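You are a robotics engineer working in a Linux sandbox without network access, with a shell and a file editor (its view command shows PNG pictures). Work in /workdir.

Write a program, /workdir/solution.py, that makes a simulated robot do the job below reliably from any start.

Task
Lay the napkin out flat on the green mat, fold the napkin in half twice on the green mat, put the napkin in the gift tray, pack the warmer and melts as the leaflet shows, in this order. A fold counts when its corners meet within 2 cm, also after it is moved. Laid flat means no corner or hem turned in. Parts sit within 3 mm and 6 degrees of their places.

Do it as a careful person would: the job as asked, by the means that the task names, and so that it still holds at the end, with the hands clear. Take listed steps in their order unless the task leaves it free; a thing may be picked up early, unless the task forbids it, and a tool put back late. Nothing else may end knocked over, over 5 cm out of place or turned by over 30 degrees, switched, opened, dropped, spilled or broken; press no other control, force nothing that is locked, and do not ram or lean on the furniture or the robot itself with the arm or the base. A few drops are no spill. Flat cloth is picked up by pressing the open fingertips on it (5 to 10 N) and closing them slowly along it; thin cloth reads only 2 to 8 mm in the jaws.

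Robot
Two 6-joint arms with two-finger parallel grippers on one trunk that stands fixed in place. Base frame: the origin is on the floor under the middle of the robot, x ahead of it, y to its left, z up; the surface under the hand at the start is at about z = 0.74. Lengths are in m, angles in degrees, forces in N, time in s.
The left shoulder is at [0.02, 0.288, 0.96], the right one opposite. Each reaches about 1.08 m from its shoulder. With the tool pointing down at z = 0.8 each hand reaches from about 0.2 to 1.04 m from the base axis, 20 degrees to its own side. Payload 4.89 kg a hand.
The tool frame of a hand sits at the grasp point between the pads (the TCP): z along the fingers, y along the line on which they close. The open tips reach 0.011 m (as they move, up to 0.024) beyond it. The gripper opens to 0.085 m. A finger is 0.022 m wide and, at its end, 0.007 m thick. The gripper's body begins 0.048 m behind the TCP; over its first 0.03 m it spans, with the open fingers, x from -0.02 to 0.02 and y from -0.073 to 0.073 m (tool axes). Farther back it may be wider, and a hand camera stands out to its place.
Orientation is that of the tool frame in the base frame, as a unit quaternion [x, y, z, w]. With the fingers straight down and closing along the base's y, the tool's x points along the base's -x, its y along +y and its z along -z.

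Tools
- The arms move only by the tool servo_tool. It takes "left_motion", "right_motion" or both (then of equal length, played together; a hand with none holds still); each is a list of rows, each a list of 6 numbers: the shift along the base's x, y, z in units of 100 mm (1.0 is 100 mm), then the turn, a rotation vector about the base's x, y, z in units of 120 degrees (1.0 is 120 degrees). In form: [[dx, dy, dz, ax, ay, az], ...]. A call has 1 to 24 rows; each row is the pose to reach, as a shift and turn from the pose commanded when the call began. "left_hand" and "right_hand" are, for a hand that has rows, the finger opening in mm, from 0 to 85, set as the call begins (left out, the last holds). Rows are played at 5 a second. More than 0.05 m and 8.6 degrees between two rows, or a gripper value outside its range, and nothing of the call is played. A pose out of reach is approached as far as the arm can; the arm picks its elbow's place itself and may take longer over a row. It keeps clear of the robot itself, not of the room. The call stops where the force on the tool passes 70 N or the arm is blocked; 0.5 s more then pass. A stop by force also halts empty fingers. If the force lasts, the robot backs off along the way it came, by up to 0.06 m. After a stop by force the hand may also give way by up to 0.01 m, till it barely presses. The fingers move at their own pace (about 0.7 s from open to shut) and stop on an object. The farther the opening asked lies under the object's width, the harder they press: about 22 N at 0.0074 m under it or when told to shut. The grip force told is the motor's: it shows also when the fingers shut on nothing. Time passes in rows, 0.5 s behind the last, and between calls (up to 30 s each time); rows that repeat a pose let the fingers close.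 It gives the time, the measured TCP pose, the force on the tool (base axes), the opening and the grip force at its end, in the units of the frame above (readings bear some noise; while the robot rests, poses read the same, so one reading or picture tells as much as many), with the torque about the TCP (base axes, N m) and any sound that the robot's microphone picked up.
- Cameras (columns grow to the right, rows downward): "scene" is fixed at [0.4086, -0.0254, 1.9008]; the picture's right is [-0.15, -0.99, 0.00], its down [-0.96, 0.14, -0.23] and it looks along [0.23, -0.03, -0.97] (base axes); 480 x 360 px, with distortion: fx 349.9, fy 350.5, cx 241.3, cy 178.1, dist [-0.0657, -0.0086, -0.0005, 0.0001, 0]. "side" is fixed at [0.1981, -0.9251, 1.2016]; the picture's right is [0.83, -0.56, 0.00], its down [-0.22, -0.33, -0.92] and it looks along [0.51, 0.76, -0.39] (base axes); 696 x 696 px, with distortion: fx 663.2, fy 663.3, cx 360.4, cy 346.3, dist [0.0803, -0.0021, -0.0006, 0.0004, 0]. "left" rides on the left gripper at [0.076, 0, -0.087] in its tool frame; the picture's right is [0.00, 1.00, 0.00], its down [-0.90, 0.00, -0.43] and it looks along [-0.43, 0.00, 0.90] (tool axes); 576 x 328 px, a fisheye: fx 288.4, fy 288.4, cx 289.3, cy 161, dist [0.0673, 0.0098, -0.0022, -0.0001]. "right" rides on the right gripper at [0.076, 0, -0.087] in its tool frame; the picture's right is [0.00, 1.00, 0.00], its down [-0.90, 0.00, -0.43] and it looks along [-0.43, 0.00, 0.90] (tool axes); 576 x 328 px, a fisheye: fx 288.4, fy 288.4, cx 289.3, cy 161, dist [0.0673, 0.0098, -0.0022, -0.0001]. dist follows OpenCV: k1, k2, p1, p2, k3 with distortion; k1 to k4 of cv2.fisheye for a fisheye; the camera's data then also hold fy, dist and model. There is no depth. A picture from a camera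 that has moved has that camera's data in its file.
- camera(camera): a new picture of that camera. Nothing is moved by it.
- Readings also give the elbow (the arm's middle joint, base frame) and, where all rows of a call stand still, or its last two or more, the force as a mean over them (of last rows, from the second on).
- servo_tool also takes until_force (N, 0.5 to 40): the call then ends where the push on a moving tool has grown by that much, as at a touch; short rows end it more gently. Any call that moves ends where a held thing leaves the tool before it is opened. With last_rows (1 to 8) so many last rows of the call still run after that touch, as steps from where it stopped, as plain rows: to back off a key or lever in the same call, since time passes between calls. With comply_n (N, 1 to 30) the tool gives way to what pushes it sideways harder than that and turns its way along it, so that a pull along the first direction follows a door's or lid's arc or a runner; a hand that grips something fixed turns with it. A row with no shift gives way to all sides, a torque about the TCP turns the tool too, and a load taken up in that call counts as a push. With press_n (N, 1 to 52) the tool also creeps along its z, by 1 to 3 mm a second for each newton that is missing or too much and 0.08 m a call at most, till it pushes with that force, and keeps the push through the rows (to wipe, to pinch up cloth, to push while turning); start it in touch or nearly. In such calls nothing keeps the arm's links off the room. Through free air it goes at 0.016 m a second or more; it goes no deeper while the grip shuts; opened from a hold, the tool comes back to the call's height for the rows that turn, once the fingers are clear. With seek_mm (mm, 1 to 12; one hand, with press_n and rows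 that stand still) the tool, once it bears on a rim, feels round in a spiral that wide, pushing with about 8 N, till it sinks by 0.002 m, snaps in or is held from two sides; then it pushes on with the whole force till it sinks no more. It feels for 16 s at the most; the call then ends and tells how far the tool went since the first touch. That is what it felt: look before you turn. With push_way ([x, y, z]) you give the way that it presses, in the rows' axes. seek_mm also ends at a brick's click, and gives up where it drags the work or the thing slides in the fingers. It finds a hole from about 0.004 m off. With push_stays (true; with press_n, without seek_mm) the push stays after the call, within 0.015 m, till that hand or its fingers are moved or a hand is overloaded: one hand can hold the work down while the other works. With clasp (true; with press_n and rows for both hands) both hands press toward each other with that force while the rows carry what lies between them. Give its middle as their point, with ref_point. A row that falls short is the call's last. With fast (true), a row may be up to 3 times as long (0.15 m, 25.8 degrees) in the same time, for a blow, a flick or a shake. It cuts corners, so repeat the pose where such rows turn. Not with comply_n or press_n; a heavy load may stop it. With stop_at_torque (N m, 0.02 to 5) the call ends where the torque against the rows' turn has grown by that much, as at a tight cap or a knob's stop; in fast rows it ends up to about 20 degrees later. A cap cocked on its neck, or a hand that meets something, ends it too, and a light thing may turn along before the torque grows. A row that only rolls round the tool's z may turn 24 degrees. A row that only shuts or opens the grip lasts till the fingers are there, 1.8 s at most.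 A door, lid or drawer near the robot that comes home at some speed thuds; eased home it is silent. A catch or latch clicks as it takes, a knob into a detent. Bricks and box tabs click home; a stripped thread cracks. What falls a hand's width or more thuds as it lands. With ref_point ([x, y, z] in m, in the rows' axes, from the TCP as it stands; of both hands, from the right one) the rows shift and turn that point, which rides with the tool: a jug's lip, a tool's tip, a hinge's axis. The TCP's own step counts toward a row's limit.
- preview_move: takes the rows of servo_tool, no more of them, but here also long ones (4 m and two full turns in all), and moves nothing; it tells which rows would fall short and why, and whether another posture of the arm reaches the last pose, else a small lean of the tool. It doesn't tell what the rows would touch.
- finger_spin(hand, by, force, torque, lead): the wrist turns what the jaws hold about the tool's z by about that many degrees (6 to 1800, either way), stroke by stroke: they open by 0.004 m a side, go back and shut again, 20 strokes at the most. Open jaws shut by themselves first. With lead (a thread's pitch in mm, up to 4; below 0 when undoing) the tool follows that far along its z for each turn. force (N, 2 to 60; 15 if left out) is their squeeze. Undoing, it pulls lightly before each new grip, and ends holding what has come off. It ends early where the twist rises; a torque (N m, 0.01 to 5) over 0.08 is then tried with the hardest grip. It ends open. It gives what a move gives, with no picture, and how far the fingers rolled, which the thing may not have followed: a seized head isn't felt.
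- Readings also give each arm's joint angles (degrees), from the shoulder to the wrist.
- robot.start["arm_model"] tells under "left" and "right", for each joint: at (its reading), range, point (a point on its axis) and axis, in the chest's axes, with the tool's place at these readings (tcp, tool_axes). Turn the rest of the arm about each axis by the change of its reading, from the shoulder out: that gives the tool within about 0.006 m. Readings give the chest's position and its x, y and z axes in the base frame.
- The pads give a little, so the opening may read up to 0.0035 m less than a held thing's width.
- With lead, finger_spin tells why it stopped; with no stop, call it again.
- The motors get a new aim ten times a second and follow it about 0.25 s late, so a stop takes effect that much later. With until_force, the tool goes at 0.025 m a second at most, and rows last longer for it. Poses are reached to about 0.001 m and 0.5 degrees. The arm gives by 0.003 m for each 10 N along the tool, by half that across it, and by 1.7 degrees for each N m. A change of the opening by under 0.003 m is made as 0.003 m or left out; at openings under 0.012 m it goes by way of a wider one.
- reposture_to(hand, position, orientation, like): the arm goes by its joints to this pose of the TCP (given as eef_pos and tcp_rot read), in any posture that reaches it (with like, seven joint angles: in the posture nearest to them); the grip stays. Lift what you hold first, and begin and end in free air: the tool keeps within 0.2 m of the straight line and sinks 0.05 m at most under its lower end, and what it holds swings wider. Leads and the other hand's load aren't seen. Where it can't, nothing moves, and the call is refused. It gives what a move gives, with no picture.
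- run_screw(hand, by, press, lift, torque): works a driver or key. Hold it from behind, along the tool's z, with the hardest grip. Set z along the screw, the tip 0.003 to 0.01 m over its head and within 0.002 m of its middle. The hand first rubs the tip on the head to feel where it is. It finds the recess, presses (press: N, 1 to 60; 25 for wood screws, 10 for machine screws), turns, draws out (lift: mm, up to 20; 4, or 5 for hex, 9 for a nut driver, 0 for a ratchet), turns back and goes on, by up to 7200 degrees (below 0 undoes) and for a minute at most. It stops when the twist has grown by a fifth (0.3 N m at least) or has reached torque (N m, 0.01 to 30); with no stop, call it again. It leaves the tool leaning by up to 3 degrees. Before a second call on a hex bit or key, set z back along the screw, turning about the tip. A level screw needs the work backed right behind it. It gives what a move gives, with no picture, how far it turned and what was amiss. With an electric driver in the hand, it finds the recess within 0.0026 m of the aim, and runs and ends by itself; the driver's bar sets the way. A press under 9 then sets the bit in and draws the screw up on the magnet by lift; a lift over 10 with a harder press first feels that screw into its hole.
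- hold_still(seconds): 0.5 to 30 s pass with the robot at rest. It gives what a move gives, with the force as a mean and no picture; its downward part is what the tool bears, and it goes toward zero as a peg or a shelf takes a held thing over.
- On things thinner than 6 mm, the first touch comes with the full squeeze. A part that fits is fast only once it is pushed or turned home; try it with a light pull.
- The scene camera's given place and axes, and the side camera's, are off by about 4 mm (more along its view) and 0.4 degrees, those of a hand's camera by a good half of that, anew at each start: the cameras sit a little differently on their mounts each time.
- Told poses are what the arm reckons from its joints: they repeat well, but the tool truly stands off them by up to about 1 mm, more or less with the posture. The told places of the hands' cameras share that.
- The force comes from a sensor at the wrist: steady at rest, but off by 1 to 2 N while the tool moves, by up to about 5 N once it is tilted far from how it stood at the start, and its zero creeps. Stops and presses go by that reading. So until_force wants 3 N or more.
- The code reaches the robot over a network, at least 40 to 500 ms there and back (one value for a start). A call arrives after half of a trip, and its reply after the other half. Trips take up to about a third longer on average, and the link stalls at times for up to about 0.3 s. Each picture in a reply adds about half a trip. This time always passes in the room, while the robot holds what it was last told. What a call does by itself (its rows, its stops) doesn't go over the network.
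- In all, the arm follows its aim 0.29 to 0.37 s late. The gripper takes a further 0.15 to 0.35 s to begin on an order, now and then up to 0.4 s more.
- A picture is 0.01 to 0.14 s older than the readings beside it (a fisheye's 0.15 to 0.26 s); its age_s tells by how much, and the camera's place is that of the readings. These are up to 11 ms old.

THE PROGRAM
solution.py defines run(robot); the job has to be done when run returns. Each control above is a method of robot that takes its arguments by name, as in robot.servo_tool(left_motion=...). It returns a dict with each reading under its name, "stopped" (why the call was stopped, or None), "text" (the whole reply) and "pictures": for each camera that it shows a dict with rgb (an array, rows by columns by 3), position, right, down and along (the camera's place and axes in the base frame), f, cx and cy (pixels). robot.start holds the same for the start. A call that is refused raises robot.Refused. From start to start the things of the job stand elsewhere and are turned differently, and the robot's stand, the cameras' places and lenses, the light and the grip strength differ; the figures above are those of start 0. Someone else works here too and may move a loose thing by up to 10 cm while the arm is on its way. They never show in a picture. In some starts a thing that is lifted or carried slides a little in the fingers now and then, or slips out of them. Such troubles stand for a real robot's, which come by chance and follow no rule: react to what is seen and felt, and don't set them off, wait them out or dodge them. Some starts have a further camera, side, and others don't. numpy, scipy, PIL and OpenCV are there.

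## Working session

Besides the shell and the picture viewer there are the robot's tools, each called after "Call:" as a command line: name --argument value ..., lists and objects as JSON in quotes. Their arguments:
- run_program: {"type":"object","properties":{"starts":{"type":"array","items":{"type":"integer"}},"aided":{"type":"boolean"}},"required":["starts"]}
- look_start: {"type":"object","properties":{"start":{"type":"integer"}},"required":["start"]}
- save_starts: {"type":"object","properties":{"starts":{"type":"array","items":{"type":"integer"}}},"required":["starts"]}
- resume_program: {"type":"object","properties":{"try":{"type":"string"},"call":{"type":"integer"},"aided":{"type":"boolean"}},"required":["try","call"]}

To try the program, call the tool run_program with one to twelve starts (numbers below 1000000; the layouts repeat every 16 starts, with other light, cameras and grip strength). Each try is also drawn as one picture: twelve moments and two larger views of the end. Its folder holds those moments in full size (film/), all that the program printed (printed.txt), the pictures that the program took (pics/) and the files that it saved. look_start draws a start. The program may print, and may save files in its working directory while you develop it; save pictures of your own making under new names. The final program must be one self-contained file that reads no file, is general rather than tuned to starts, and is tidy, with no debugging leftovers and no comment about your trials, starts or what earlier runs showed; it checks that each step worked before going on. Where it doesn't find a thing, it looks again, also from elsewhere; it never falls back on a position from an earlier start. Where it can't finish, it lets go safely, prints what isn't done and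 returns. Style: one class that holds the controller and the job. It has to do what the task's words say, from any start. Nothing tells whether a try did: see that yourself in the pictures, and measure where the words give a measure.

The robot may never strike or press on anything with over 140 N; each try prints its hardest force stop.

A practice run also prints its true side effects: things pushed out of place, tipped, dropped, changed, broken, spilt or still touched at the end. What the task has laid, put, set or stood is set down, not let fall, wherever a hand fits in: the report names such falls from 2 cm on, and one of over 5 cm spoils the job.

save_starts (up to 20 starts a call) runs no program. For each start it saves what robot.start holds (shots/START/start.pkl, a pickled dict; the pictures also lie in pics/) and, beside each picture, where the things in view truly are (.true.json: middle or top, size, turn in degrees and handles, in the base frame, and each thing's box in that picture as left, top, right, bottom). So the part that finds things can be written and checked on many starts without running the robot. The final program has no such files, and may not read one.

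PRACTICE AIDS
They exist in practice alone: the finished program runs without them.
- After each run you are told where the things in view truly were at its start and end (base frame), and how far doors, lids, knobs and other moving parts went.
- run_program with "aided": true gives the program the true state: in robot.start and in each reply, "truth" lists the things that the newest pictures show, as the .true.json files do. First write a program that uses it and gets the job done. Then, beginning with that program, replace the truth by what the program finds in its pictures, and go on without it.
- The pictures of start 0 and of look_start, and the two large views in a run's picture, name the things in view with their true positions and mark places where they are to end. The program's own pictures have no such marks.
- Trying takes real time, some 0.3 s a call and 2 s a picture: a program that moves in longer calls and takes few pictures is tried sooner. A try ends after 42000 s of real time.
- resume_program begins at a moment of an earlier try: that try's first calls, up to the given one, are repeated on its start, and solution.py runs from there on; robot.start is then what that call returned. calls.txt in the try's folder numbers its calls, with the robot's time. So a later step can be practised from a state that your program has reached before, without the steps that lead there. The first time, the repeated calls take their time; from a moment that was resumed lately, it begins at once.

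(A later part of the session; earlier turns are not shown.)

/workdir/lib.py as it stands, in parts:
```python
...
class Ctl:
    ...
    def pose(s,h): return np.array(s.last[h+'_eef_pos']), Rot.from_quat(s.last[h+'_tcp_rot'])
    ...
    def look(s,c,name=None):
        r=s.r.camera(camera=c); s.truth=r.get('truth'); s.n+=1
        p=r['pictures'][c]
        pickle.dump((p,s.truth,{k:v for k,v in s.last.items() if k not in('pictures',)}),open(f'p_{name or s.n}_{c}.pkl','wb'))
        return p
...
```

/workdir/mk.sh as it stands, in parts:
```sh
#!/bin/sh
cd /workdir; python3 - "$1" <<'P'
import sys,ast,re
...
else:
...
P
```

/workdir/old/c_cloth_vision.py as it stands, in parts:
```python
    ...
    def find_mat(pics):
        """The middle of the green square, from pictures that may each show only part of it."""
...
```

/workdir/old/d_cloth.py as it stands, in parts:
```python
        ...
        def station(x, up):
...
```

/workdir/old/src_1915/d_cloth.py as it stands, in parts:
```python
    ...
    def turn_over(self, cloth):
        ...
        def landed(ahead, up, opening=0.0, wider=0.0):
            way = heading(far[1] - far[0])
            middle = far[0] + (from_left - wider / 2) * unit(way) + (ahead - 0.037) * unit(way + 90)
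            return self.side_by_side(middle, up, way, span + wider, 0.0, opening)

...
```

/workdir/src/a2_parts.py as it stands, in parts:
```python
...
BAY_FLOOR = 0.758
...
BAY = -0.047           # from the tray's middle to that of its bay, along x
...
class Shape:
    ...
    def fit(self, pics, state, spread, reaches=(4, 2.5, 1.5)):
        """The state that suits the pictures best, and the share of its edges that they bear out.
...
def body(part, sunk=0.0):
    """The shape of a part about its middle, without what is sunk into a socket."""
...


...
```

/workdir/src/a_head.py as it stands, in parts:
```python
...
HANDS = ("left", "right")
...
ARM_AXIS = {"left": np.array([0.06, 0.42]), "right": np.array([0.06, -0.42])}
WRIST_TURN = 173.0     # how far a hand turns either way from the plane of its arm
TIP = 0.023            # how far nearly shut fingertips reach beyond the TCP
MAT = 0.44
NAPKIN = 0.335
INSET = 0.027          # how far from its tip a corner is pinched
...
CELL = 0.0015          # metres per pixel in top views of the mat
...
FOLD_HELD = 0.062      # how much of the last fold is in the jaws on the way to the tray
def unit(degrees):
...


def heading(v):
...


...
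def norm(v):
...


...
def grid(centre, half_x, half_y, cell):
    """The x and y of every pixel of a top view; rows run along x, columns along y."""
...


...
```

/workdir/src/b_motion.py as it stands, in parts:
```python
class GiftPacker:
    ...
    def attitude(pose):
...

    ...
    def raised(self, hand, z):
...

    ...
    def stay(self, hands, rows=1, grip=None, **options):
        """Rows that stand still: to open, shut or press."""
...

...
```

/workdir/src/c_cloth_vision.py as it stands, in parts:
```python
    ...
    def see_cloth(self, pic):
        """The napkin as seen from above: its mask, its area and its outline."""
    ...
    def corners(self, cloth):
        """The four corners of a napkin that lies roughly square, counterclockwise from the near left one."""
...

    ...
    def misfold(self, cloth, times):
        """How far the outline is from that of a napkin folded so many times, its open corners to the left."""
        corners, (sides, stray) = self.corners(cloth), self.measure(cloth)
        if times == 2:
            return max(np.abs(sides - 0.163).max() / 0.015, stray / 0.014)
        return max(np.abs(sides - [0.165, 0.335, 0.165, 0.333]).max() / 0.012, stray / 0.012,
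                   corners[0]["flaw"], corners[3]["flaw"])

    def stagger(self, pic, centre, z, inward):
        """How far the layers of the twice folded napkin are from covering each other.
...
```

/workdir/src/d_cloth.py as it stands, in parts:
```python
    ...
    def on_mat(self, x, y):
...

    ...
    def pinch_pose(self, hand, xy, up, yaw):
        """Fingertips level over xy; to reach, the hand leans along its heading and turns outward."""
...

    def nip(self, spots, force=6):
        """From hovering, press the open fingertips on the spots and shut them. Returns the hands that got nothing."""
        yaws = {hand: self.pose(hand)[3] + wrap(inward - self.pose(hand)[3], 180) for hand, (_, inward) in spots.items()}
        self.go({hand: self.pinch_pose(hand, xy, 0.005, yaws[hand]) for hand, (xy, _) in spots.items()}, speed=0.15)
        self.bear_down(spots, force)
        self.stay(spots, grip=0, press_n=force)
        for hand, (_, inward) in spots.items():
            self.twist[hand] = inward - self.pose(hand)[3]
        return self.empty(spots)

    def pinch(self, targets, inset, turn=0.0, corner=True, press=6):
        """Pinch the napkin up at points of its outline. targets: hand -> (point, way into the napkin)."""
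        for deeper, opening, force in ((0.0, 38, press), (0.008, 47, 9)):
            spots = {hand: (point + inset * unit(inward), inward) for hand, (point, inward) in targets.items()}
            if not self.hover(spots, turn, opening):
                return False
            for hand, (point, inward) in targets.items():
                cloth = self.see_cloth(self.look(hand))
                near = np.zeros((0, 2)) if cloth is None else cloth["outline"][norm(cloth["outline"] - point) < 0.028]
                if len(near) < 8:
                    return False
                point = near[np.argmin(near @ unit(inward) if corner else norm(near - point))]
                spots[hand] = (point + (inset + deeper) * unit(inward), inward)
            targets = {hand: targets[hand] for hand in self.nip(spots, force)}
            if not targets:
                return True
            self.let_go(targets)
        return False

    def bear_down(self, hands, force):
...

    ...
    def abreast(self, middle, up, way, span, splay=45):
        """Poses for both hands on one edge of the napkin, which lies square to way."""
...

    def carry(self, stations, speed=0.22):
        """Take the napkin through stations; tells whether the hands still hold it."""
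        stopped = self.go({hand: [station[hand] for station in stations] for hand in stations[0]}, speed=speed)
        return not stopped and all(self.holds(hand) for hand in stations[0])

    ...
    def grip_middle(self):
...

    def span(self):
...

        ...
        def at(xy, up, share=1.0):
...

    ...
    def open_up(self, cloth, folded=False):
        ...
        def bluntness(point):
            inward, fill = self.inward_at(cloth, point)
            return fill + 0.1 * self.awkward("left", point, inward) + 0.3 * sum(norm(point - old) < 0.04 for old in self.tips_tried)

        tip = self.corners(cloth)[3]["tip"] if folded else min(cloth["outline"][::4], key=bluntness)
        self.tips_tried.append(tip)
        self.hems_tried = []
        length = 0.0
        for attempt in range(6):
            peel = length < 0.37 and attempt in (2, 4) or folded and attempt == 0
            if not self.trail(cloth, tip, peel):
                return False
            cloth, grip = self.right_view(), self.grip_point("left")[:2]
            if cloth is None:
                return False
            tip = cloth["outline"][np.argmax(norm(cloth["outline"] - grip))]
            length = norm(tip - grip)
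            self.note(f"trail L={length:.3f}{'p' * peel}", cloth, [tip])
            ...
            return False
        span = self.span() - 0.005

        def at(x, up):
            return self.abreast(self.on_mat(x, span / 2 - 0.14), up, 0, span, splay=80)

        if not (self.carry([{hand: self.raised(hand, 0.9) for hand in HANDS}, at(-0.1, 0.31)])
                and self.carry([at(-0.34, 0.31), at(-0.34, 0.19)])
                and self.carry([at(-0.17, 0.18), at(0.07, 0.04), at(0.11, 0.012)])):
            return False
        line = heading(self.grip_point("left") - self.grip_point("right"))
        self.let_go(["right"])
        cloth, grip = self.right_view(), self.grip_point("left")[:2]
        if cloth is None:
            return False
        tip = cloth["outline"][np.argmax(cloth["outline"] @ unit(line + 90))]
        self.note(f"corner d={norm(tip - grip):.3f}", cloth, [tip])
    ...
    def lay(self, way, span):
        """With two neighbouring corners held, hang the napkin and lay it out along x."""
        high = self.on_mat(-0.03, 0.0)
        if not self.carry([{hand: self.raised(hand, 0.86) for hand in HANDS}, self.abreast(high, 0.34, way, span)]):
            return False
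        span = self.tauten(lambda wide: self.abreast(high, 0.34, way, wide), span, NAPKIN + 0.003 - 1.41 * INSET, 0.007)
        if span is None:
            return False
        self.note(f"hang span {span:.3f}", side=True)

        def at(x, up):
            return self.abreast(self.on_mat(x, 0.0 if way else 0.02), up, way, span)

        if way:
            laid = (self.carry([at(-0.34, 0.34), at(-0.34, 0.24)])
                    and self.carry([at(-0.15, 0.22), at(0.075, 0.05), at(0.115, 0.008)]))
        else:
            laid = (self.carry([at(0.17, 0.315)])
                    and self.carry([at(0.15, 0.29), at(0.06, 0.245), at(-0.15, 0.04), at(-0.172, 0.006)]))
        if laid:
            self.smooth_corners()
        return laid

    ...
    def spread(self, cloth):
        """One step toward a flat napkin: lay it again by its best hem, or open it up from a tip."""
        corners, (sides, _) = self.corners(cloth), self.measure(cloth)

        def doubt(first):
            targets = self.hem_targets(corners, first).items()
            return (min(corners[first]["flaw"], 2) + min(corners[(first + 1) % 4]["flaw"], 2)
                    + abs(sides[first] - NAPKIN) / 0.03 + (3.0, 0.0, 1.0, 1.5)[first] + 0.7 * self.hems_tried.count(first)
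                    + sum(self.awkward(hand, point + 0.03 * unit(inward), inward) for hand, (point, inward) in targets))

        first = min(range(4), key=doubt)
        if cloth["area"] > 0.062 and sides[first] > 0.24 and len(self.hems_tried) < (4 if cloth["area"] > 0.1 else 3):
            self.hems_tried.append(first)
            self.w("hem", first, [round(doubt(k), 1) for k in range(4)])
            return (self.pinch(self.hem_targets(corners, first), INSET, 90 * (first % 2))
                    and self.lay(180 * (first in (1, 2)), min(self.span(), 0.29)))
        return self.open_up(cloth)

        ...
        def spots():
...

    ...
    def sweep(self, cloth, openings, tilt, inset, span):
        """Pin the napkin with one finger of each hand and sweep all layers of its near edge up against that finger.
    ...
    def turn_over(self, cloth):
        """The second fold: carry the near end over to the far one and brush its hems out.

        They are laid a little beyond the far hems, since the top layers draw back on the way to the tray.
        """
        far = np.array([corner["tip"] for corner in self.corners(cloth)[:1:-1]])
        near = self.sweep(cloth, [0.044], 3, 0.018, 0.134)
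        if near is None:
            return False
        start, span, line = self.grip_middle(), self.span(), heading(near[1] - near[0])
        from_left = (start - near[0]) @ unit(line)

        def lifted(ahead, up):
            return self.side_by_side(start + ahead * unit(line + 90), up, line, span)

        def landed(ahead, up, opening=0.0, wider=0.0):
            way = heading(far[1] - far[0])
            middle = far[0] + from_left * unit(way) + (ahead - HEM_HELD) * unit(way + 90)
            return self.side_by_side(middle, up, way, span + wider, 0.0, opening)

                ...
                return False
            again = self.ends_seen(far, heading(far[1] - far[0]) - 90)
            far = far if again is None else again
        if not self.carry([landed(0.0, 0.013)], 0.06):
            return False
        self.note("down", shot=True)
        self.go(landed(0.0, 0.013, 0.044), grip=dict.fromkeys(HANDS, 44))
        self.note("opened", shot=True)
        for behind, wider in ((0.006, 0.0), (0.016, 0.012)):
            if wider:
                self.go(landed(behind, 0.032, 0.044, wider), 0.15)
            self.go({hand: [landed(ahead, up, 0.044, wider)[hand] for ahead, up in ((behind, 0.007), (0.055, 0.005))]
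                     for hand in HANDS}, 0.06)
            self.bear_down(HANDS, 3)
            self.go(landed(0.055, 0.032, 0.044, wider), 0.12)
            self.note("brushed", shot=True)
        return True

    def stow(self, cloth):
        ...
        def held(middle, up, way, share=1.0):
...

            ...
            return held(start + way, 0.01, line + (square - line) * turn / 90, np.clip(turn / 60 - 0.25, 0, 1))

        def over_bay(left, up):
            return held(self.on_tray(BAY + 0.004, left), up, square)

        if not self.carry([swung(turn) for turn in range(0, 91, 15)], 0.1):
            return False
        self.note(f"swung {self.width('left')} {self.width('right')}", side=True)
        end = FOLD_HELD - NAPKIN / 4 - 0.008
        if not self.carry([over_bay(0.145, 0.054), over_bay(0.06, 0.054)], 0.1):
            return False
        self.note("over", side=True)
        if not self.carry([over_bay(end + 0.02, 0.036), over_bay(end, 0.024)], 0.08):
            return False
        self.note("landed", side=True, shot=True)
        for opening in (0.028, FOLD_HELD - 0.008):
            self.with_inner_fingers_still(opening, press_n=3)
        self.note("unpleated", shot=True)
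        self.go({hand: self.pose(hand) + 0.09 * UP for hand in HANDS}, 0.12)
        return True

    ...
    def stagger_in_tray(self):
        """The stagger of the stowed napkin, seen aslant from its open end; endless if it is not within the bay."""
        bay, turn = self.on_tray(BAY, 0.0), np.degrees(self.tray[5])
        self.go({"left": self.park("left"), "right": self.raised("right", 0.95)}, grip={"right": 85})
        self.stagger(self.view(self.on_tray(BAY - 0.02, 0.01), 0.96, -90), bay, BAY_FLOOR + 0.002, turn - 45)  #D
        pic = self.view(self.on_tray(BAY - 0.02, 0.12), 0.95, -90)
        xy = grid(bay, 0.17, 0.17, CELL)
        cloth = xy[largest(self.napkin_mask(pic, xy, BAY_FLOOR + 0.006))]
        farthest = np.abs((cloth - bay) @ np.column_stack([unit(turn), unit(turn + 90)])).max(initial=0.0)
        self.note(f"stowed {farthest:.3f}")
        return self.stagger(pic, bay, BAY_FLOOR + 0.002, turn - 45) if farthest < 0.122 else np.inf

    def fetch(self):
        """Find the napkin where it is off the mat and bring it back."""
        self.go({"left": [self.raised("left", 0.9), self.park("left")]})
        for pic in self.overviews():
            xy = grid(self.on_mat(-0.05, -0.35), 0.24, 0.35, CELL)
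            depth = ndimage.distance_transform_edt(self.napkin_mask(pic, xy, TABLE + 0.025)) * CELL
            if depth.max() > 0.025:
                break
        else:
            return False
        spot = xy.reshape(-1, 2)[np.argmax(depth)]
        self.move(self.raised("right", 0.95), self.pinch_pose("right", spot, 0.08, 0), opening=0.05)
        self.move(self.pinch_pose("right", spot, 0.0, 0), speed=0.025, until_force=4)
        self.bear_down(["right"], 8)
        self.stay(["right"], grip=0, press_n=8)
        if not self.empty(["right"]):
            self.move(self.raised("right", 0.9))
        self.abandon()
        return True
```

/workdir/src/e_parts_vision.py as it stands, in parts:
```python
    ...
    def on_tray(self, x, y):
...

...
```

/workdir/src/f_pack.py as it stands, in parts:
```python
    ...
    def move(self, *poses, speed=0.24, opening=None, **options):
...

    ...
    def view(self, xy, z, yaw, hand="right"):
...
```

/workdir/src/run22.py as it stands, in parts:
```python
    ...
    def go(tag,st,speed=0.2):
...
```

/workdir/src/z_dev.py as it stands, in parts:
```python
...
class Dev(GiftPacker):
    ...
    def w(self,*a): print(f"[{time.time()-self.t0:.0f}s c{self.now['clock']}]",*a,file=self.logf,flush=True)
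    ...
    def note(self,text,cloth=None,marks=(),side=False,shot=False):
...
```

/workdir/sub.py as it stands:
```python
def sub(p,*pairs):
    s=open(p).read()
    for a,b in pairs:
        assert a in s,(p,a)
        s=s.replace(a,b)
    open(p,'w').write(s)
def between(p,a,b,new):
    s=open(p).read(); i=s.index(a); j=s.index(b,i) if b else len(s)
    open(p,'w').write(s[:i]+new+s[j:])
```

```bash
cd /workdir && cat src/f_pack.py
```

```text
    # ------------------------------------------------------------------ packing the parts

    def move(self, *poses, speed=0.24, opening=None, **options):
        grip = None if opening is None else {"right": 1000 * opening}
        return self.go({"right": list(poses)}, speed, grip, **options)

    def watch(self, hand="right"):
        """A picture from a hand, once it has come to rest."""
        self.stay([hand])
        return self.look(hand)

    def view(self, xy, z, yaw, hand="right"):
        now, path = self.pose(hand), [self.aim(hand, xy, z, yaw)]
        if norm(now[:2] - xy) > 0.03:
            path = [self.raised(hand, 0.89), self.aim(hand, xy, max(z, 0.89), yaw)] + path
        elif now[2] < z - 0.02:
            path = [self.raised(hand, z - 0.02)] + path
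        self.go({hand: path}, grip={hand: 85} if now[2] > z - 0.03 else None)
        return self.watch(hand)

    def overviews(self):
        for x, y, z, yaw in ((-0.16, -0.54, 1.1, 0), (-0.02, -0.6, 1.03, 50), (-0.02, -0.38, 1.03, -50)):
            yield self.view(self.on_mat(x, y), z, yaw)

    def find_tray(self):
        """Find the tray from above, then fix its place from close by."""
        for pic in self.overviews():
            tray = self.spot_tray(pic)
            if tray is not None:
                self.tray = tray
                self.spot_loose(pic, self.on_tray(0.0, -0.25), (0.2, 0.17))
                if self.fit_sockets("right"):
                    return True
        return False

    def spot_loose(self, pic, centre, half):
        spots = {name: self.spot(name, pic, centre, half) for name in PARTS if name not in self.packed}
        self.loose.update({name: spot for name, spot in spots.items() if spot is not None})
        return spots

    def fit_sockets(self, hand):
        """Look at the free sockets. This tells the tray's place and, the first time, how the hand's camera sits."""
        first = hand not in self.camera_errors
        stands = [(0.03, 0.0, 1.03, 0), (0.1, -0.02, 0.87, -85), (0.085, 0.0, 0.85, 0), (0.1, 0.0, 0.87, 85)]
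        pics = [self.view(self.on_tray(x, y), z, yaw, hand) for x, y, z, yaw in (stands if first else [(0.09, 0.0, 0.9, 0)])]
        shape = sockets(name for name in list(PARTS)[1:] if name not in self.packed)
        spread = [0.01, 0.01, 0, 0, 0, 0.05 * (len(shape.rims) > 1)] + first * [0.003, 0.003, 0.003, 0.005, 0.005, 0.005]
        state, share = shape.fit(pics, shape.snap(pics, self.tray, 0.012), spread, (6, 4, 2.5, 1.5))
        self.w("calib", hand, np.round(state * 1000, 1).tolist(), share)
        if share < 0.55:
            return False
        self.tray = state_at(state[:3], state[3:6])
        self.camera_errors.setdefault(hand, state[6:])
        return True

    def leads(self, name):
        """Places at which a part may be: where it was last, then what views from above show."""
        if name in self.loose:
            yield self.loose[name]
        for half in ((0.2, 0.17), (0.26, 0.42)):
            for pic in self.overviews():
                near = self.spot_loose(pic, self.on_tray(0.0, -0.25), half)[name]
                if near is not None:
                    yield near

    def find(self, name):
        """The state of a loose part, and posts for the other parts round it. None if it is not seen."""
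        part = PARTS[name]
        for near in self.leads(name):
            by_stack = self.packed and norm(near[:2] - self.seat_of("warmer")[:2]) < 0.11
            z = max(near[2] + part.half + 0.085, 0.89 * bool(by_stack))
            pics = [self.view(near[:2], z, -40)]
            nearer = self.spot(name, pics[0], near[:2], (0.09, 0.09), near[2])
            if nearer is None:
                continue
            if norm(nearer - near) > 0.02:
                near, pics = nearer, [self.view(nearer[:2], z, -40)]
            pics.append(self.view(near[:2], z, 40))
            state = self.stance(name, pics, near)
            self.report(name, "stance", state, sorted([(round(q, 2), round(tilt_of(s)), round(heading(axis_of(s)))) for s, q in self.fits])[::-1][:5])
            if state is not None:
                self.loose[name] = state[:3]
                spots = list(self.loose.items())
                spots += [(other, self.spot(other, pic, state[:2], (0.11, 0.11))) for pic in pics for other in self.loose]
                return state, [(*spot[:2], PARTS[other].radius, spot[2] + PARTS[other].half) for other, spot in spots
                               if other != name and spot is not None and norm(spot[:2] - state[:2]) > 0.025]
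        return None, []

    def seat_of(self, name):
        part = PARTS[name]
        return np.append(self.on_tray(*part.seat[:2]), part.seat[2] + part.half)

    def posts(self, loose):
        """What a hand must keep off, as upright posts (x, y, radius, top): the rim, the napkin, the leaflet, parts."""
        (x, y), steps = TRAY / 2 - 0.0035, np.linspace(-1, 1, 60)
        posts = [(*self.on_tray(*point), 0.0035, RIM) for s in steps
                 for point in ((x, s * y), (-x, s * y), (0.048, s * y), (s * x, y), (s * x, -y))]
        posts += [(*self.on_tray(0.235 + back, 0.35 * s - 0.1), 0.03, TABLE + 2.7 * back + 0.03)
                  for s in steps for back in (0.0, 0.02, 0.045, 0.09)]
        posts += [(*self.seat_of(name)[:2], PARTS[name].radius, self.seat_of(name)[2] + PARTS[name].half)
                  for name in self.packed]
        return np.array(posts + loose)

    def clearance(self, pose, opening, posts, load=()):
        points = pose[:3] + self.attitude(pose).apply(np.concatenate([*hand_boxes(opening), *load]))
        beside = norm(points[:, None, :2] - posts[:, :2]) - posts[:, 2]
        return np.maximum(beside, points[:, None, 2] - posts[:, 3]).min()

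    def roomiest(self, poses, opening, posts):
        """The pose that leaves the most room, and of equal ones the least turned."""
        return max(poses, key=lambda pose: min(self.clearance(pose, opening, posts), 0.01) - 2e-5 * abs(pose[3])
                   - (not self.reaches("right", pose + 0.1 * UP)))

    def gripping(self, part, middle, yaw, lean=(0.0, 0.0), depth=None):
        """The pose in which the fingertips reach `depth` past a part's middle."""
        depth = part.half - part.hold if depth is None else depth
        return self.placed(middle[:2], middle[2], yaw, lean, finger_reach(2 * part.radius) - depth)

    def grips(self, part):
        return -0.005 < self.width("right") - 2 * part.radius < 0.003 and self.now["right_grasp_force"] > 5

    def take(self, name, state, pose):
        """Shut the jaws on a part, after a last look from close by. Tells whether they hold it."""
        part = PARTS[name]
        above = 2 * part.half - part.hold + 0.012 + 0.012 * (tilt_of(state) > 10)
        self.move(pose + max(self.pose("right")[2] - pose[2], above) * UP, pose + above * UP, opening=2 * part.radius + 0.014)
        again, share = body(part).fit([self.watch()], state, [0.003, 0.003], (6, 4, 2.5, 1.5))
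        self.report(name, "last", again, round(share, 2))
        pose = pose + np.pad(again[:2] - state[:2], (0, 4))
        if share < 0.4:
            return False
        if self.move(pose + (above - 0.006) * UP, pose, speed=0.025, until_force=8):
            if self.pose("right")[2] - pose[2] > 0.008:
                return False
            self.move(self.pose("right") + 0.002 * UP)
        self.stay(["right"], grip=2000 * part.radius - 8)
        return self.grips(part)

    def release(self, part, wider=0.0045):
        self.stay(["right"], grip=max(2000 * part.radius + 1000 * wider, 1000 * self.width("right")))
        self.move(self.pose("right") + 0.035 * UP, speed=0.08)

    def ferry(self, name, goal, posts):
        """Carry a part to over a pose, as low as the things on the way allow. Tells whether it is still held."""
        part, start = PARTS[name], self.pose("right")
        path, load = np.linspace(start, goal, 16), [circle(part.radius, finger_reach(2 * part.radius) + part.hold)]
        for z in np.arange(start[2] + 0.02, 1.0, 0.01):
            path[:, 2] = np.maximum(path[:, 2], z)
            if min(self.clearance(pose, 2 * part.radius, posts, load) for pose in path) > 0.012:
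                break
        stopped = self.move(*path, speed=0.15)
        self.loose[name] = np.append(self.pose("right")[:2], BOARD + part.half)
        return not stopped and self.grips(part)

    def set_down(self, name, goal, posts):
        if self.ferry(name, goal, posts):
            self.move(goal + 0.012 * UP, speed=0.1)
            self.move(goal - 0.006 * UP, speed=0.01, until_force=4)

    def stand_up(self, name, state, loose):
        """Take a part that lies or leans, turn it up and set it down on a free spot of the board."""
        part, posts = PARTS[name], self.posts(loose)
        tilt, way = min(tilt_of(state), 90.0), heading(axis_of(state))
        low, high = min(tilt / 2, 20.0), min(tilt - min(tilt / 2, 20.0), 46.0)
        plans = {wrap(way): (high, low), wrap(way + 180): (low, high)}
        pose = self.roomiest([self.gripping(part, state, yaw, -first * unit(way), 0.007) for yaw, (first, _) in plans.items()],
                             2 * part.radius + 0.014, posts)
        spots = [self.on_tray(x, y) for x in np.arange(-0.1, 0.07, 0.04) for y in np.arange(-0.3, -0.17, 0.04)]
        goals = [self.gripping(part, [*xy, BOARD + part.half + 0.005], pose[3], plans[pose[3]][1] * unit(way), 0.007) for xy in spots]
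        if self.take(name, state, pose):
            self.set_down(name, max(goals, key=lambda goal: min(self.clearance(goal, 0.085, posts), 0.015)
                                    + min((norm(posts[:, :2] - goal[:2]) - posts[:, 2]).min(), 0.07)), posts)
        self.release(part, 0.014)

    def sight(self, name, pic, held):
        """Where a picture shows the socket or the part that the held part goes into. None if not near its place."""
        part, xy = PARTS[name], self.seat_of(name)[:2]
        cv2.fillConvexPoly(pic["free"], cv2.convexHull(Shape.pixels(pic, 1.08 * body(part).solid, held).astype(np.int32)), 0)
        if part.mouth[1] == BLOCK:
            shape, guess = Shape([], [circle(*part.mouth)]), state_at([*xy, 0.0])
        else:
            shape, guess = body(PARTS[self.packed[-1]]), state_at(self.seat_of(self.packed[-1]))
        state, share = shape.fit([pic], guess, [0.003, 0.003], (6, 4, 2.5, 1.5))
        self.w("mouth", np.round((state[:2] - xy) * 1000, 1), round(share, 2))
        if share < 0.5 or norm(state[:2] - xy) > 0.005:
            return None
        if part.mouth[1] == BLOCK:
            self.tray[:2] += state[:2] - xy
            return state[:2]
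        return (state[:2] + xy) / 2

    def insert(self, name, state, loose):
        """Take a part to its seat and lower it by touch. Tells whether it was let go there."""
        part, posts, seat = PARTS[name], self.posts(loose), self.seat_of(name)
        sunk, rest = part.mouth[1] - part.seat[2], BOARD + part.half
        level = np.append(state[:2], rest if abs(state[2] - rest) < 0.004 else state[2])
        origin = self.roomiest([self.gripping(part, level, yaw) for yaw in range(-100, 101, 10)], 2 * part.radius + 0.014, posts)
        pose = self.roomiest([self.gripping(part, seat, yaw) for yaw in range(-100, 101, 5)], 2 * part.radius + 0.005, posts)
        ahead = np.array([*(0.7 * part.radius * unit(pose[3])), 0.032 + sunk, 0, 0, 0])
        if not (self.take(name, state, origin) and self.ferry(name, pose + ahead, posts)):
            return False
        pic, now = self.watch(), self.pose("right")
        nominal = state_at(now[:3] + seat - pose[:3])
        held, share = body(part).fit([pic], nominal, [0.002, 0.002, 0.004, 0.1, 0.1], (6, 4, 2.5, 1.5))
        self.report(name, "held", held, np.round(self.attitude(now).inv().apply(held[:3] - nominal[:3]) * 1000, 1), round(share, 2))
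        self.report(name, "nominal", nominal, round(body(part).fit([pic], nominal, [0.0005, 0.0005, 0.0005], (2, 1.5))[1], 2))
        target = self.sight(name, pic, held)
        if target is None:
            self.set_down(name, origin, posts)
            self.release(part)
            self.find_tray()
            return False
        pose[:2] = target
        if self.move(np.array([*target, *now[2:]]), pose + (min(sunk, 0.007) + 0.006) * UP, speed=0.1):
            return False
        self.move(pose - 0.003 * UP, speed=0.008, until_force=5)
        self.w("short", round((self.pose("right")[2] - pose[2]) * 1000, 1))
        if self.grips(part) and name != "red melt" and self.pose("right")[2] - pose[2] > 0.003:
            self.stay(["right"], press_n=8, seek_mm=4)
            self.w("short", round((self.pose("right")[2] - pose[2]) * 1000, 1))
        return self.grips(part)

    def seated(self, name):
        """Look at a part in its seat from two sides. Returns its state, or None, and whether it sits well."""
        part, seat = PARTS[name], self.seat_of(name)
        pics = [self.view(seat[:2], max(seat[2] + part.half + 0.07, 0.875 * ("dish" in self.packed)), yaw) for yaw in (-20, 60)]
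        shape = body(part, (part.mouth[1] - part.seat[2]) * (part.mouth[1] == BLOCK))
        state, share = shape.fit(pics, shape.snap(pics, state_at(seat), 0.006), [0.005, 0.005, 0.005, 0.15, 0.15])
        self.report(name, "check", state, np.round((state[:3] - seat) * 1000, 1), round(share, 2))
        if share < 0.45 or self.spot(name, pics[0], seat[:2], (0.015, 0.015), seat[2]) is None and part.hue not in (None, 183):
            return None, False
        off = state[:3] - seat
        sits = norm(off[:2]) < (0.0026 if name == "red melt" else 0.007) and off[2] < 0.0035
        sits = sits and (name == "tealight" or tilt_of(state) < 6)
        if sits and part.mouth[1] == BLOCK and norm(off[:2]) > 0.002:
            self.tray[:2] += off[:2]
        return state, sits

    def press_home(self, name, state):
        """Press on a part's top with both fingertips."""
        part = PARTS[name]
        opening, top = 2 * part.radius - 0.014, self.seat_of(name)[2] + part.half
        pose = self.roomiest([self.placed(state[:2], top, yaw, (0, 0), finger_reach(opening)) for yaw in range(-100, 101, 10)],
                             opening, self.posts([]))
        self.move(pose + 0.04 * UP, pose + 0.012 * UP, opening=opening)
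        self.move(pose - 0.003 * UP, speed=0.008, until_force=6)
        self.move(pose + 0.04 * UP, speed=0.1)

    def pack(self, name):
        part, state, loose = PARTS[name], None, []
        for _ in range(8):
            if state is None:
                state, loose = self.find(name)
            if state is None:
                return False
            if tilt_of(state) > 9:
                self.stand_up(name, state, loose)
                state = None
                continue
            placed, state = self.insert(name, state, loose), None
            self.release(part)
            if placed:
                state, sits = self.seated(name)
                if state is not None and not sits and name != "red melt":
                    self.press_home(name, state)
                    state, sits = self.seated(name)
                if sits:
                    self.packed.append(name)
                    del self.loose[name]
                    return True
        return False
```

```bash
cd /workdir && rm -rf old/src_051 && cp -r src old/src_051 && cat > /tmp/e.py <<'P'
from sub import sub
sub('src/d_cloth.py',
('''    def nip(self, spots, force=6):
        """From hovering, press the open fingertips on the spots and shut them. Returns the hands that got nothing."""
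''','''    def nip(self, spots, force=6, slack=0.0):
        """From hovering, press the open fingertips on the spots and shut them. Returns the hands that got nothing.

        Two hands first slide toward each other by slack, so that they do not pull on each other's pleat.
        """
'''),
('''        self.bear_down(spots, force)
        self.stay(spots, grip=0, press_n=force)
''','''        self.bear_down(spots, force)
        if slack and len(spots) == 2:
            self.go({hand: self.pose(hand) + np.pad(slack * unit(heading(self.grip_middle() - xy)), (0, 4))
                     for hand, (xy, _) in spots.items()}, 0.03, press_n=force)
        self.stay(spots, grip=0, press_n=force)
'''),
('self.nip(spots, force)}','self.nip(spots, force, 0.006)}'),
('''    def carry(self, stations''','''    def between_hands(self, x, y, span):
        """A middle for both hands, moved to the right where the left one would come too near its own arm."""
        middle = self.on_mat(x, y)
        ahead = middle[0] - ARM_AXIS["left"][0]
        if ahead < ARM_ROOM:
            middle[1] = min(middle[1], ARM_AXIS["left"][1] - span / 2 - np.sqrt(ARM_ROOM ** 2 - ahead ** 2))
        return middle

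    def carry(self, stations'''),
('peel = length < 0.37 and attempt in (2, 4) or folded and attempt == 0','peel = length < 0.37 and (folded or attempt > 1)'),
('for attempt in range(6):\n            peel','for attempt in range(7):\n            peel'),
('self.abreast(self.on_mat(x, span / 2 - 0.14), up, 0, span, splay=80)','self.abreast(self.between_hands(x, span / 2 - 0.14, span), up, 0, span, splay=80)'),
('[at(-0.17, 0.18), at(0.07, 0.04), at(0.11, 0.012)]','[at(-0.285, 0.19), at(-0.17, 0.18), at(0.07, 0.04), at(0.11, 0.012)]'),
('self.abreast(self.on_mat(x, 0.0 if way else 0.02), up, way, span)','self.abreast(self.between_hands(x, 0.0 if way else 0.02, span), up, way, span)'),
('[at(-0.15, 0.22), at(0.075, 0.05), at(0.115, 0.008)]','[at(-0.285, 0.235), at(-0.15, 0.22), at(0.075, 0.05), at(0.115, 0.008)]'),
('NAPKIN + 0.003 - 1.41 * INSET, 0.007)','NAPKIN + 0.001 - 1.41 * INSET, 0.005)'),
('self.lay(180 * (first in (1, 2)), min(self.span(), 0.29)))','self.lay(180 * (first in (1, 2)), min(self.span(), 0.28)))'),
('self.sweep(cloth, [0.044], 3, 0.018, 0.134)','self.sweep(cloth, [0.044], 3, 0.031, 0.121)'),
('middle = far[0] + from_left * unit(way) +','middle = far[0] + (from_left - wider / 2) * unit(way) +'),
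('''        for behind, wider in ((0.006, 0.0), (0.016, 0.012)):
            if wider:
                self.go(landed(behind, 0.032, 0.044, wider), 0.15)
            self.go({hand: [landed(ahead, up, 0.044, wider)[hand] for ahead, up in ((behind, 0.007), (0.055, 0.005))]
                     for hand in HANDS}, 0.06)
            self.bear_down(HANDS, 3)
            self.go(landed(0.055, 0.032, 0.044, wider), 0.12)
''','''        for behind, first, last in ((0.006, 0.0, 0.01), (0.016, 0.017, 0.019)):
            if first:
                self.go(landed(behind, 0.032, 0.044, first), 0.15)
            stroke = [landed(behind, 0.007, 0.044, first), landed(0.055, 0.005, 0.044, last)]
            self.go({hand: [station[hand] for station in stroke] for hand in HANDS}, 0.06)
            self.bear_down(HANDS, 3)
            self.go(landed(0.055, 0.032, 0.044, last), 0.12)
'''),
('''        end = FOLD_HELD - NAPKIN / 4 - 0.008
''','''        trailing = self.see_cloth(self.look("left"))
        tail = np.percentile((trailing["outline"] - self.grip_middle()) @ unit(square + 90), 92) if trailing else 0.115
        end = np.clip(0.08 - tail, -0.047, -0.028)
        self.note(f"tail {tail:.3f} end {end:.3f}", trailing)
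'''),
('for opening in (0.028, FOLD_HELD - 0.008):','for opening in (0.028, min(0.092 + end, FOLD_HELD - 0.008)):'),
('''seen aslant from its open end; endless if it is not within the bay."""''','''seen from over its open end; endless if it is not within the bay."""'''),
('''        self.stagger(self.view(self.on_tray(BAY - 0.02, 0.01), 0.96, -90), bay, BAY_FLOOR + 0.002, turn - 45)  #D
        pic = self.view(self.on_tray(BAY - 0.02, 0.12), 0.95, -90)
''','''        self.stagger(self.view(self.on_tray(BAY - 0.07, 0.08), 0.9, -70), bay, BAY_FLOOR + 0.002, turn - 45)  #D
        self.stagger(self.view(self.on_tray(BAY - 0.06, 0.0), 0.88, -90), bay, BAY_FLOOR + 0.002, turn - 45)  #D
        pic = self.view(self.on_tray(BAY - 0.04, 0.0), 0.95, -90)
'''),
('''        """Find the napkin where it is off the mat and bring it back."""''','''        """Find the napkin where it is off the mat and bring it back, by its top layer if it is folded."""'''),
('grid(self.on_mat(-0.05, -0.35), 0.24, 0.35, CELL)','grid(self.on_mat(-0.02, -0.35), 0.22, 0.35, CELL)'),
('''        spot = xy.reshape(-1, 2)[np.argmax(depth)]
        self.move(self.raised("right", 0.95), self.pinch_pose("right", spot, 0.08, 0), opening=0.05)
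        self.move(self.pinch_pose("right", spot, 0.0, 0), speed=0.025, until_force=4)
        self.bear_down(["right"], 8)
        self.stay(["right"], grip=0, press_n=8)
''','''        inside = xy[depth > min(0.044, 0.8 * depth.max())]
        spot = inside[np.argmin(inside @ unit(-45))]
        self.move(self.raised("right", 0.95), self.pinch_pose("right", spot, 0.07, -45), opening=0.038)
        self.move(self.pinch_pose("right", spot, 0.0, -45), speed=0.025, until_force=4)
        self.bear_down(["right"], 9)
        self.stay(["right"], grip=0, press_n=9)
        self.note("fetched", shot=True)
'''))
sub('src/a_head.py',('TIP = 0.023 ','ARM_ROOM = 0.245       # how near a hand may come to the axis of its arm\nTIP = 0.023 '))
sub('src/c_cloth_vision.py',('''        return max(np.abs(sides - [0.165, 0.335, 0.165, 0.333]).max() / 0.012, stray / 0.012,
                   corners[0]["flaw"], corners[3]["flaw"])''','''        return max(np.abs(sides - [0.165, 0.335, 0.165, 0.333]).max() / 0.011, stray / 0.011,
                   corners[0]["flaw"] / 0.9, corners[3]["flaw"] / 0.9)'''))
sub('src/f_pack.py',('''        held, share = body(part).fit([pic], nominal, [0.002, 0.002, 0.004, 0.1, 0.1], (6, 4, 2.5, 1.5))
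        self.report(name, "held", held, np.round(self.attitude(now).inv().apply(held[:3] - nominal[:3]) * 1000, 1), round(share, 2))
        self.report(name, "nominal", nominal, round(body(part).fit([pic], nominal, [0.0005, 0.0005, 0.0005], (2, 1.5))[1], 2))
''','''        held = body(part).fit([pic], nominal, [0.002, 0.002, 0.004, 0.1, 0.1], (6, 4, 2.5, 1.5))[0]
        self.report(name, "held", held, np.round(self.attitude(now).inv().apply(held[:3] - nominal[:3]) * 1000, 1))
'''))
P
PYTHONPATH=. python3 /tmp/e.py; grep -h "SEEN 1\|f1 [01]\.[0-9]* " runs/051_*/log.txt runs/050_*/log.txt | grep -v "^$" | cut -c1-190 | sed 's/area.*top//'; cat src/run22.py src/run28.py; cat src/x_common.py | head -30
```

```text
[4130s c373.9] GATE flat 9.42 f1 0.75 f2 11.93
[4130s c373.9] N18 SEEN 1 0.3 0.3 0.2 0.3 [156 342 165 335] 0.008  0.752 [[-196, 46, 2], [138, 47, 2], [143, 52, 5], [-192, 51, 1]]
[2520s c252.6] GATE flat 9.02 f1 0.65 f2 11.74
[2520s c252.6] N13 SEEN 1 0.2 0.1 0.4 0.6 [164 339 165 326] 0.006  0.753 [[-191, 21, 4], [-189, 17, 8], [137, 19, 1], [144, 12, 1]]
[5315s c497.8] GATE flat 9.11 f1 0.54 f2 11.83
[5315s c497.8] N25 SEEN 1 0.3 0.2 0.3 0.1 [162 341 167 335] 0.006  0.753 [[140, 50, 9], [-190, 50, 8], [-195, 44, 8], [140, 44, 5]]
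[2115s c232.7] GATE flat 9.03 f1 0.98 f2 11.83
[2115s c232.7] N11 SEEN 1 0.3 0.2 0.3 1.0 [164 341 169 327] 0.011  0.754 [[141, 50, 1], [-191, 51, 5], [-191, 47, 1], [114, 27, 1]]
[2079s c213.6] GATE flat 9.26 f1 1.01 f2 11.74
[2544s c254.7] GATE flat 8.95 f1 0.59 f2 11.94
[2544s c254.7] N11 SEEN 1 0.3 0.2 0.3 0.2 [167 342 165 333] 0.005  0.753 [[137, 13, 5], [138, 19, 11], [-193, 22, 2], [-196, 19, 1]]
[3984s c380.3] GATE flat 9.02 f1 0.46 f2 11.83
[3984s c380.3] N18 SEEN 1 0.2 0.2 0.3 0.2 [164 341 165 330] 0.004  0.753 [[-193, 13, 7], [138, 18, 2], [142, 24, 5], [-190, 21, 1]]
[2015s c200.1] GATE flat 9.11 f1 0.74 f2 11.64
[2015s c200.1] N11 SEEN 1 0.4 0.2 0.1 0.5 [164 338 162 338] 0.009  0.756 [[142, 45, 3], [-190, 41, 1], [-198, 49, 16], [132, 53, 1]]
[4490s c416.6] GATE flat 9.11 f1 0.69 f2 11.64
[4490s c416.6] N32 SEEN 1 0.1 0.1 0.2 0.7 [165 338 162 338] 0.006  0.752 [[-197, 53, 5], [133, 46, 10], [145, 44, 1], [-189, 50, 1]]
[3533s c353.4] GATE flat 9.11 f1 0.48 f2 11.73
[3533s c353.4] N15 SEEN 1 0.2 0.2 0.1 0.3 [162 339 164 332] 0.006  0.752 [[147, 46, 4], [-189, 47, 1], [-190, 51, 10], [135, 51, 11]]
[4732s c430.2] GATE flat 9.52 f1 0.91 f2 11.67
[4732s c430.2] N22 SEEN 1 0.1 1.2 0.3 0.1 [154 333 163 338] 0.009  0.762 [[132, 35, 1], [124, 36, 10], [-209, 19, 7], [-203, 19, 1]]
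[2581s c248.7] GATE flat 9.34 f1 0.72 f2 11.84
[2581s c248.7] N13 SEEN 1 0.7 0.2 0.2 0.1 [158 341 170 341] 0.009  0.753 [[-197, 44, 6], [138, 44, 2], [142, 50, 10], [-190, 50, 2]]
[2014s c225.2] N13 SEEN 1 0.2 0.2 0.2 0.3 [165 342 161 332] 0.005  0.752 [[-188, 53, 4], [-192, 47, 1], [139, 38, 1], [142, 43, 1]]
[1734s c186.3] N11 SEEN 1 0.7 0.4 0.2 1.3 [149 330 155 352] 0.016  0.76 [[143, 8, 1], [125, 17, 1], [-211, -13, 7], [-191, -3, 1]]
[3233s c340.8] N18 SEEN 1 0.6 0.1 0.2 0.2 [164 341 168 332] 0.004  0.753 [[-196, 42, 7], [-192, 48, 9], [140, 55, 7], [134, 50, 1]]
[1330s c156.8] N9 SEEN 1 0.4 0.2 0.3 0.2 [162 341 169 329] 0.005  0.753 [[-190, 46, 1], [142, 45, 1], [142, 52, 1], [-192, 48, 4]]
[2112s c226.8] N11 SEEN 1 0.3 0.4 0.2 1.6 [162 338 174 332] 0.012  0.754 [[147, 8, 6], [-182, 21, 5], [-199, 18, 6], [133, 26, 13]]
[2056s c229.5] N13 SEEN 1 0.1 0.2 0.7 1.5 [162 327 174 335] 0.017  0.759 [[-170, 52, 8], [-191, 49, 4], [144, 42, 2], [149, 10, 17]]
[1962s c196.0] N11 SEEN 1 1.2 0.3 0.4 1.0 [170 333 164 326] 0.013  0.753 [[138, 13, 1], [126, 20, 8], [-207, -1, 8], [-196, 12, 7]]
[2600s c264.8] N13 SEEN 1 1.0 0.1 0.2 0.3 [165 339 167 329] 0.009  0.754 [[-194, 44, 13], [-188, 50, 11], [140, 51, 5], [137, 45, 3]]
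[3601s c380.2] N22 SEEN 1 0.3 0.3 0.3 0.2 [162 339 170 330] 0.004  0.752 [[146, 24, 3], [-187, 24, 2], [-191, 18, 1], [141, 15, 2]]
[1956s c222.0] N11 SEEN 1 0.2 0.2 0.1 0.8 [165 327 159 341] 0.012  0.753 [[147, 15, 7], [-187, 21, 3], [-195, 23, 5], [138, 23, 5]]
[1973s c206.8] N11 SEEN 1 1.1 0.3 0.3 0.2 [171 336 161 326] 0.014  0.756 [[141, 44, 10], [129, 52, 10], [-206, 17, 1], [-193, 37, 2]]
def run(robot):
    c=Dev(robot); c.fits=[]
    if not c.get_bearings(): print('no bearings'); return
    def go(tag,st,speed=0.2):
        r=c.go({h:[s[h] for s in st] for h in HANDS},speed,grip=dict.fromkeys(HANDS,20))
        e=[np.round((c.pose(h)-st[-1][h])*[1e3,1e3,1e3,1,1,1]).astype(int).tolist() for h in HANDS]
        bad=r or max(map(abs,e[0]+e[1]))>3
        c.w('R',tag,r,e); return (tag+(' BAD' if bad else ' ok'))
    c.survey(); out=[]; H=0.1
    y=np.interp(c.mat[1],[0.15,0.25],[-0.1,-0.13])+0.066
    go('in',[c.side_by_side(c.on_mat(-0.18,y),0.2,-90,0.14)])
    for span in (0.12,0.113,0.106):
        out.append(go(f's{span}',[c.side_by_side(c.on_mat(x,y),H,-90,span,0,0.04) for x in (-0.18,0.15)]))
    start=c.on_mat(0.03,y+0.015); square=np.degrees(c.tray[5])
    for span,ap in ((0.136,(12,5)),(0.136,(9,3)),(0.136,(6,2))):
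        ap=np.array(ap)
        def swung(turn):
            way=(c.on_tray(BAY,0.22)-start)*(unit(turn)[1],1-unit(turn)[0])
            return c.side_by_side(start+way,H,-90+(square+90)*turn/90,span,apart=ap*min(turn/75,1))
        bay=lambda left,up: c.side_by_side(c.on_tray(BAY,left),up,square,span,apart=ap)
        if span==0.136 and ap[0]==12: go('to',[swung(0)]); out.append(go(f'swing{ap}',[swung(t) for t in range(0,91,15)]))
        else: out.append(go(f'back{ap}',[bay(0.0,H),bay(0.22,H)]))
        out.append(go(f'bay{ap}',[bay(0.15,H),bay(0.05,0.07),bay(-0.035,0.045)]))
        if ap[0]==12: c.look('scene')
    print(np.round(c.mat,2),*out)
def run(robot):
    global TABLE
    c=Dev(robot); c.fits=[]; j=start_no()
    c.find_mat(); TABLE=0.81; c.SHAKE=False; c.SHORT=0.02
    c.tray=state_at([*c.on_mat(-0.066,-0.355),0.0])
    c.note=lambda t,*a,**k: c.w('N',t); c.holds=lambda *a: True; c.bear_down=lambda *a: None; c.see_cloth=lambda p: None; c.look=lambda h: None
    c.with_inner_fingers_still=lambda o,**k: c.stay(HANDS,grip=1000*o); c.ends_seen=lambda e,*a: e
    for c.LEAN,c.WAYS in ((30,[-81,-65]),(0,[-90,-77]),(30,[0,0])):
        c.w('VAR',c.LEAN,c.WAYS)
        c.go({'left':[c.raised('left',0.95),c.aim('left',c.on_mat(-0.11,0.02),1.17)],'right':[c.raised('right',0.95),c.park('right')]})
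        c.corners=lambda cl:[{'tip':c.on_mat(*p)} for p in ((-0.19,0.03),(-0.19,-0.135),(0.14,-0.135),(0.14,0.03))]
        c.w('RESULT',c.double_back(None))
        if c.LEAN and c.WAYS[0]:
            c.go({'left':[c.raised('left',0.95),c.aim('left',c.on_mat(-0.11,0.02),1.17)],'right':[c.raised('right',0.95),c.park('right')]})
            way=np.interp(c.mat[1],[0.1,0.3],c.WAYS)
            c.corners=lambda cl:[{'tip':c.on_mat(-0.095,-0.085)+0.118*unit(way+90+135+90*k)} for k in range(4)]
            c.w('RESULT',c.stow(None))

def reach(w): return 0.0245-0.057*(0.9954-np.sqrt(1-(w/114-0.096)**2))
def tn(c,text,cam='scene'):
    c.look(cam); c.note(text)
def tc(c): return np.array(c.true('napkin')['own_corners'])[:,:2]
def pair(c,mid,up,line,span,pitch,lean=(0,0),ahead=TIP,yaws=None):
    """hands on a line that runs from the left hand to the right one"""
    out={}
    for h,s,way,p in (('left',-1,line,pitch[0]),('right',1,line+180,pitch[1])):
        now=c.pose(h)[3] if yaws is None else yaws[h]
        out[h]=c.aim(h,mid+s*span/2*unit(line),TABLE+up+0.011*abs(np.sin(np.radians(p))),now+wrap(way-now,180),p*unit(way)+lean,ahead)
    return out
def shift(c,v,dz=0.0,**k):
    row=[[*(v*10).tolist(),dz*10,0,0,0]]
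    return c.call('servo_tool',left_motion=row,right_motion=row,**k)
def scoop(c,a,b,inward,deep,gap,tilt,pitch,yaws,force=4,steps=1):
    """a, b: points of the fold for left and right; inward: way into the cloth"""
    line=heading(b-a); span=norm(b-a); w=(deep+gap)*1000; u=unit(inward); mid=(a+b)/2+(deep-gap)/2*u
    c.go({h:[c.raised(h,0.84),p] for h,p in pair(c,mid,0.05,line,span,pitch,tilt*u,yaws=yaws).items()},grip=dict.fromkeys(HANDS,w))
    c.go(pair(c,mid,0.005,line,span,pitch,tilt*u),0.15); c.bear_down(HANDS,force); c.shots()
    if steps>1:
        shift(c,u*(w-16)/2000,left_hand=16.0,right_hand=16.0,press_n=force); w=16; c.shots()
    shift(c,u*(w/2000-0.002),left_hand=0.0,right_hand=0.0,press_n=force); c.shots(); c.note('scooped')
def scoop2(c,a,b,inward,deep,gap,tilt,pitch,yaws,force=4,mid_w=36,more=5):
    line=heading(b-a); span=norm(b-a); w=(deep+gap)*1000; u=unit(inward); mid=(a+b)/2+(deep-gap)/2*u
    c.go({h:[c.raised(h,0.84),p] for h,p in pair(c,mid,0.05,line,span,pitch,tilt*u,yaws=yaws).items()},grip=dict.fromkeys(HANDS,w))
    c.go(pair(c,mid,0.004+reach(w)-TIP,line,span,pitch,tilt*u),0.15); c.bear_down(HANDS,force); c.shots()
    shift(c,u*(w-mid_w)/2000,left_hand=float(mid_w),right_hand=float(mid_w),press_n=force); c.shots(); c.note('half')
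    row=[[*(u*(mid_w/2000-0.004)*10).tolist(),0,more*u[1]/120,-more*u[0]/120,0]]
    c.call('servo_tool',left_motion=row,right_motion=row,left_hand=0.0,right_hand=0.0,press_n=force); c.shots(); c.note('scooped')
```

```bash
cd /workdir && PYTHONPATH=. python3 - <<'P'
from sub import sub
sub('src/c_cloth_vision.py',('[0.165, 0.335, 0.165, 0.333]','[0.165, 0.338, 0.165, 0.333]'))
P
cat > src/run33.py <<'P'
def run(robot):
    c=Dev(robot); c.fits=[]; c.find_mat(); c.holds=lambda *a: True; out=[]
    c.go({h:c.raised(h,1.05) for h in HANDS},grip=dict.fromkeys(HANDS,20))
    def seq(tag,at,*lists):
        for k,l in enumerate(lists):
            st=[at(*p) for p in l]; ok=c.carry(st,0.24)
            e=max(norm(c.pose(h)[:3]-st[-1][h][:3]) for h in HANDS)
            c.w('R',tag,k,ok,e,[c.pose(h).round(2).tolist() for h in HANDS])
            if not ok or e>0.004: out.append(f'{tag}.{k} BAD {e:.3f}')
    for tl,tr in ((180,0),(0,0),(0,180),(180,180)):
        c.twist={'left':tl,'right':tr}
        span=0.32
        seq(f'P{tl},{tr}',lambda x,up: c.abreast(c.between_hands(x,span/2-0.14,span),up,0,span,splay=80),
            [(-0.1,0.31)],[(-0.34,0.31),(-0.34,0.19)],[(-0.285,0.19),(-0.17,0.18)])
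        span=0.295
        seq(f'L{tl},{tr}',lambda x,up: c.abreast(c.between_hands(x,0.0,span),up,180,span),
            [(-0.03,0.34)],[(-0.34,0.34),(-0.34,0.24)],[(-0.285,0.235),(-0.15,0.22)])
    print(c.mat.round(2),*out)
P
./mk.sh run33
```

```text
(no output)
```

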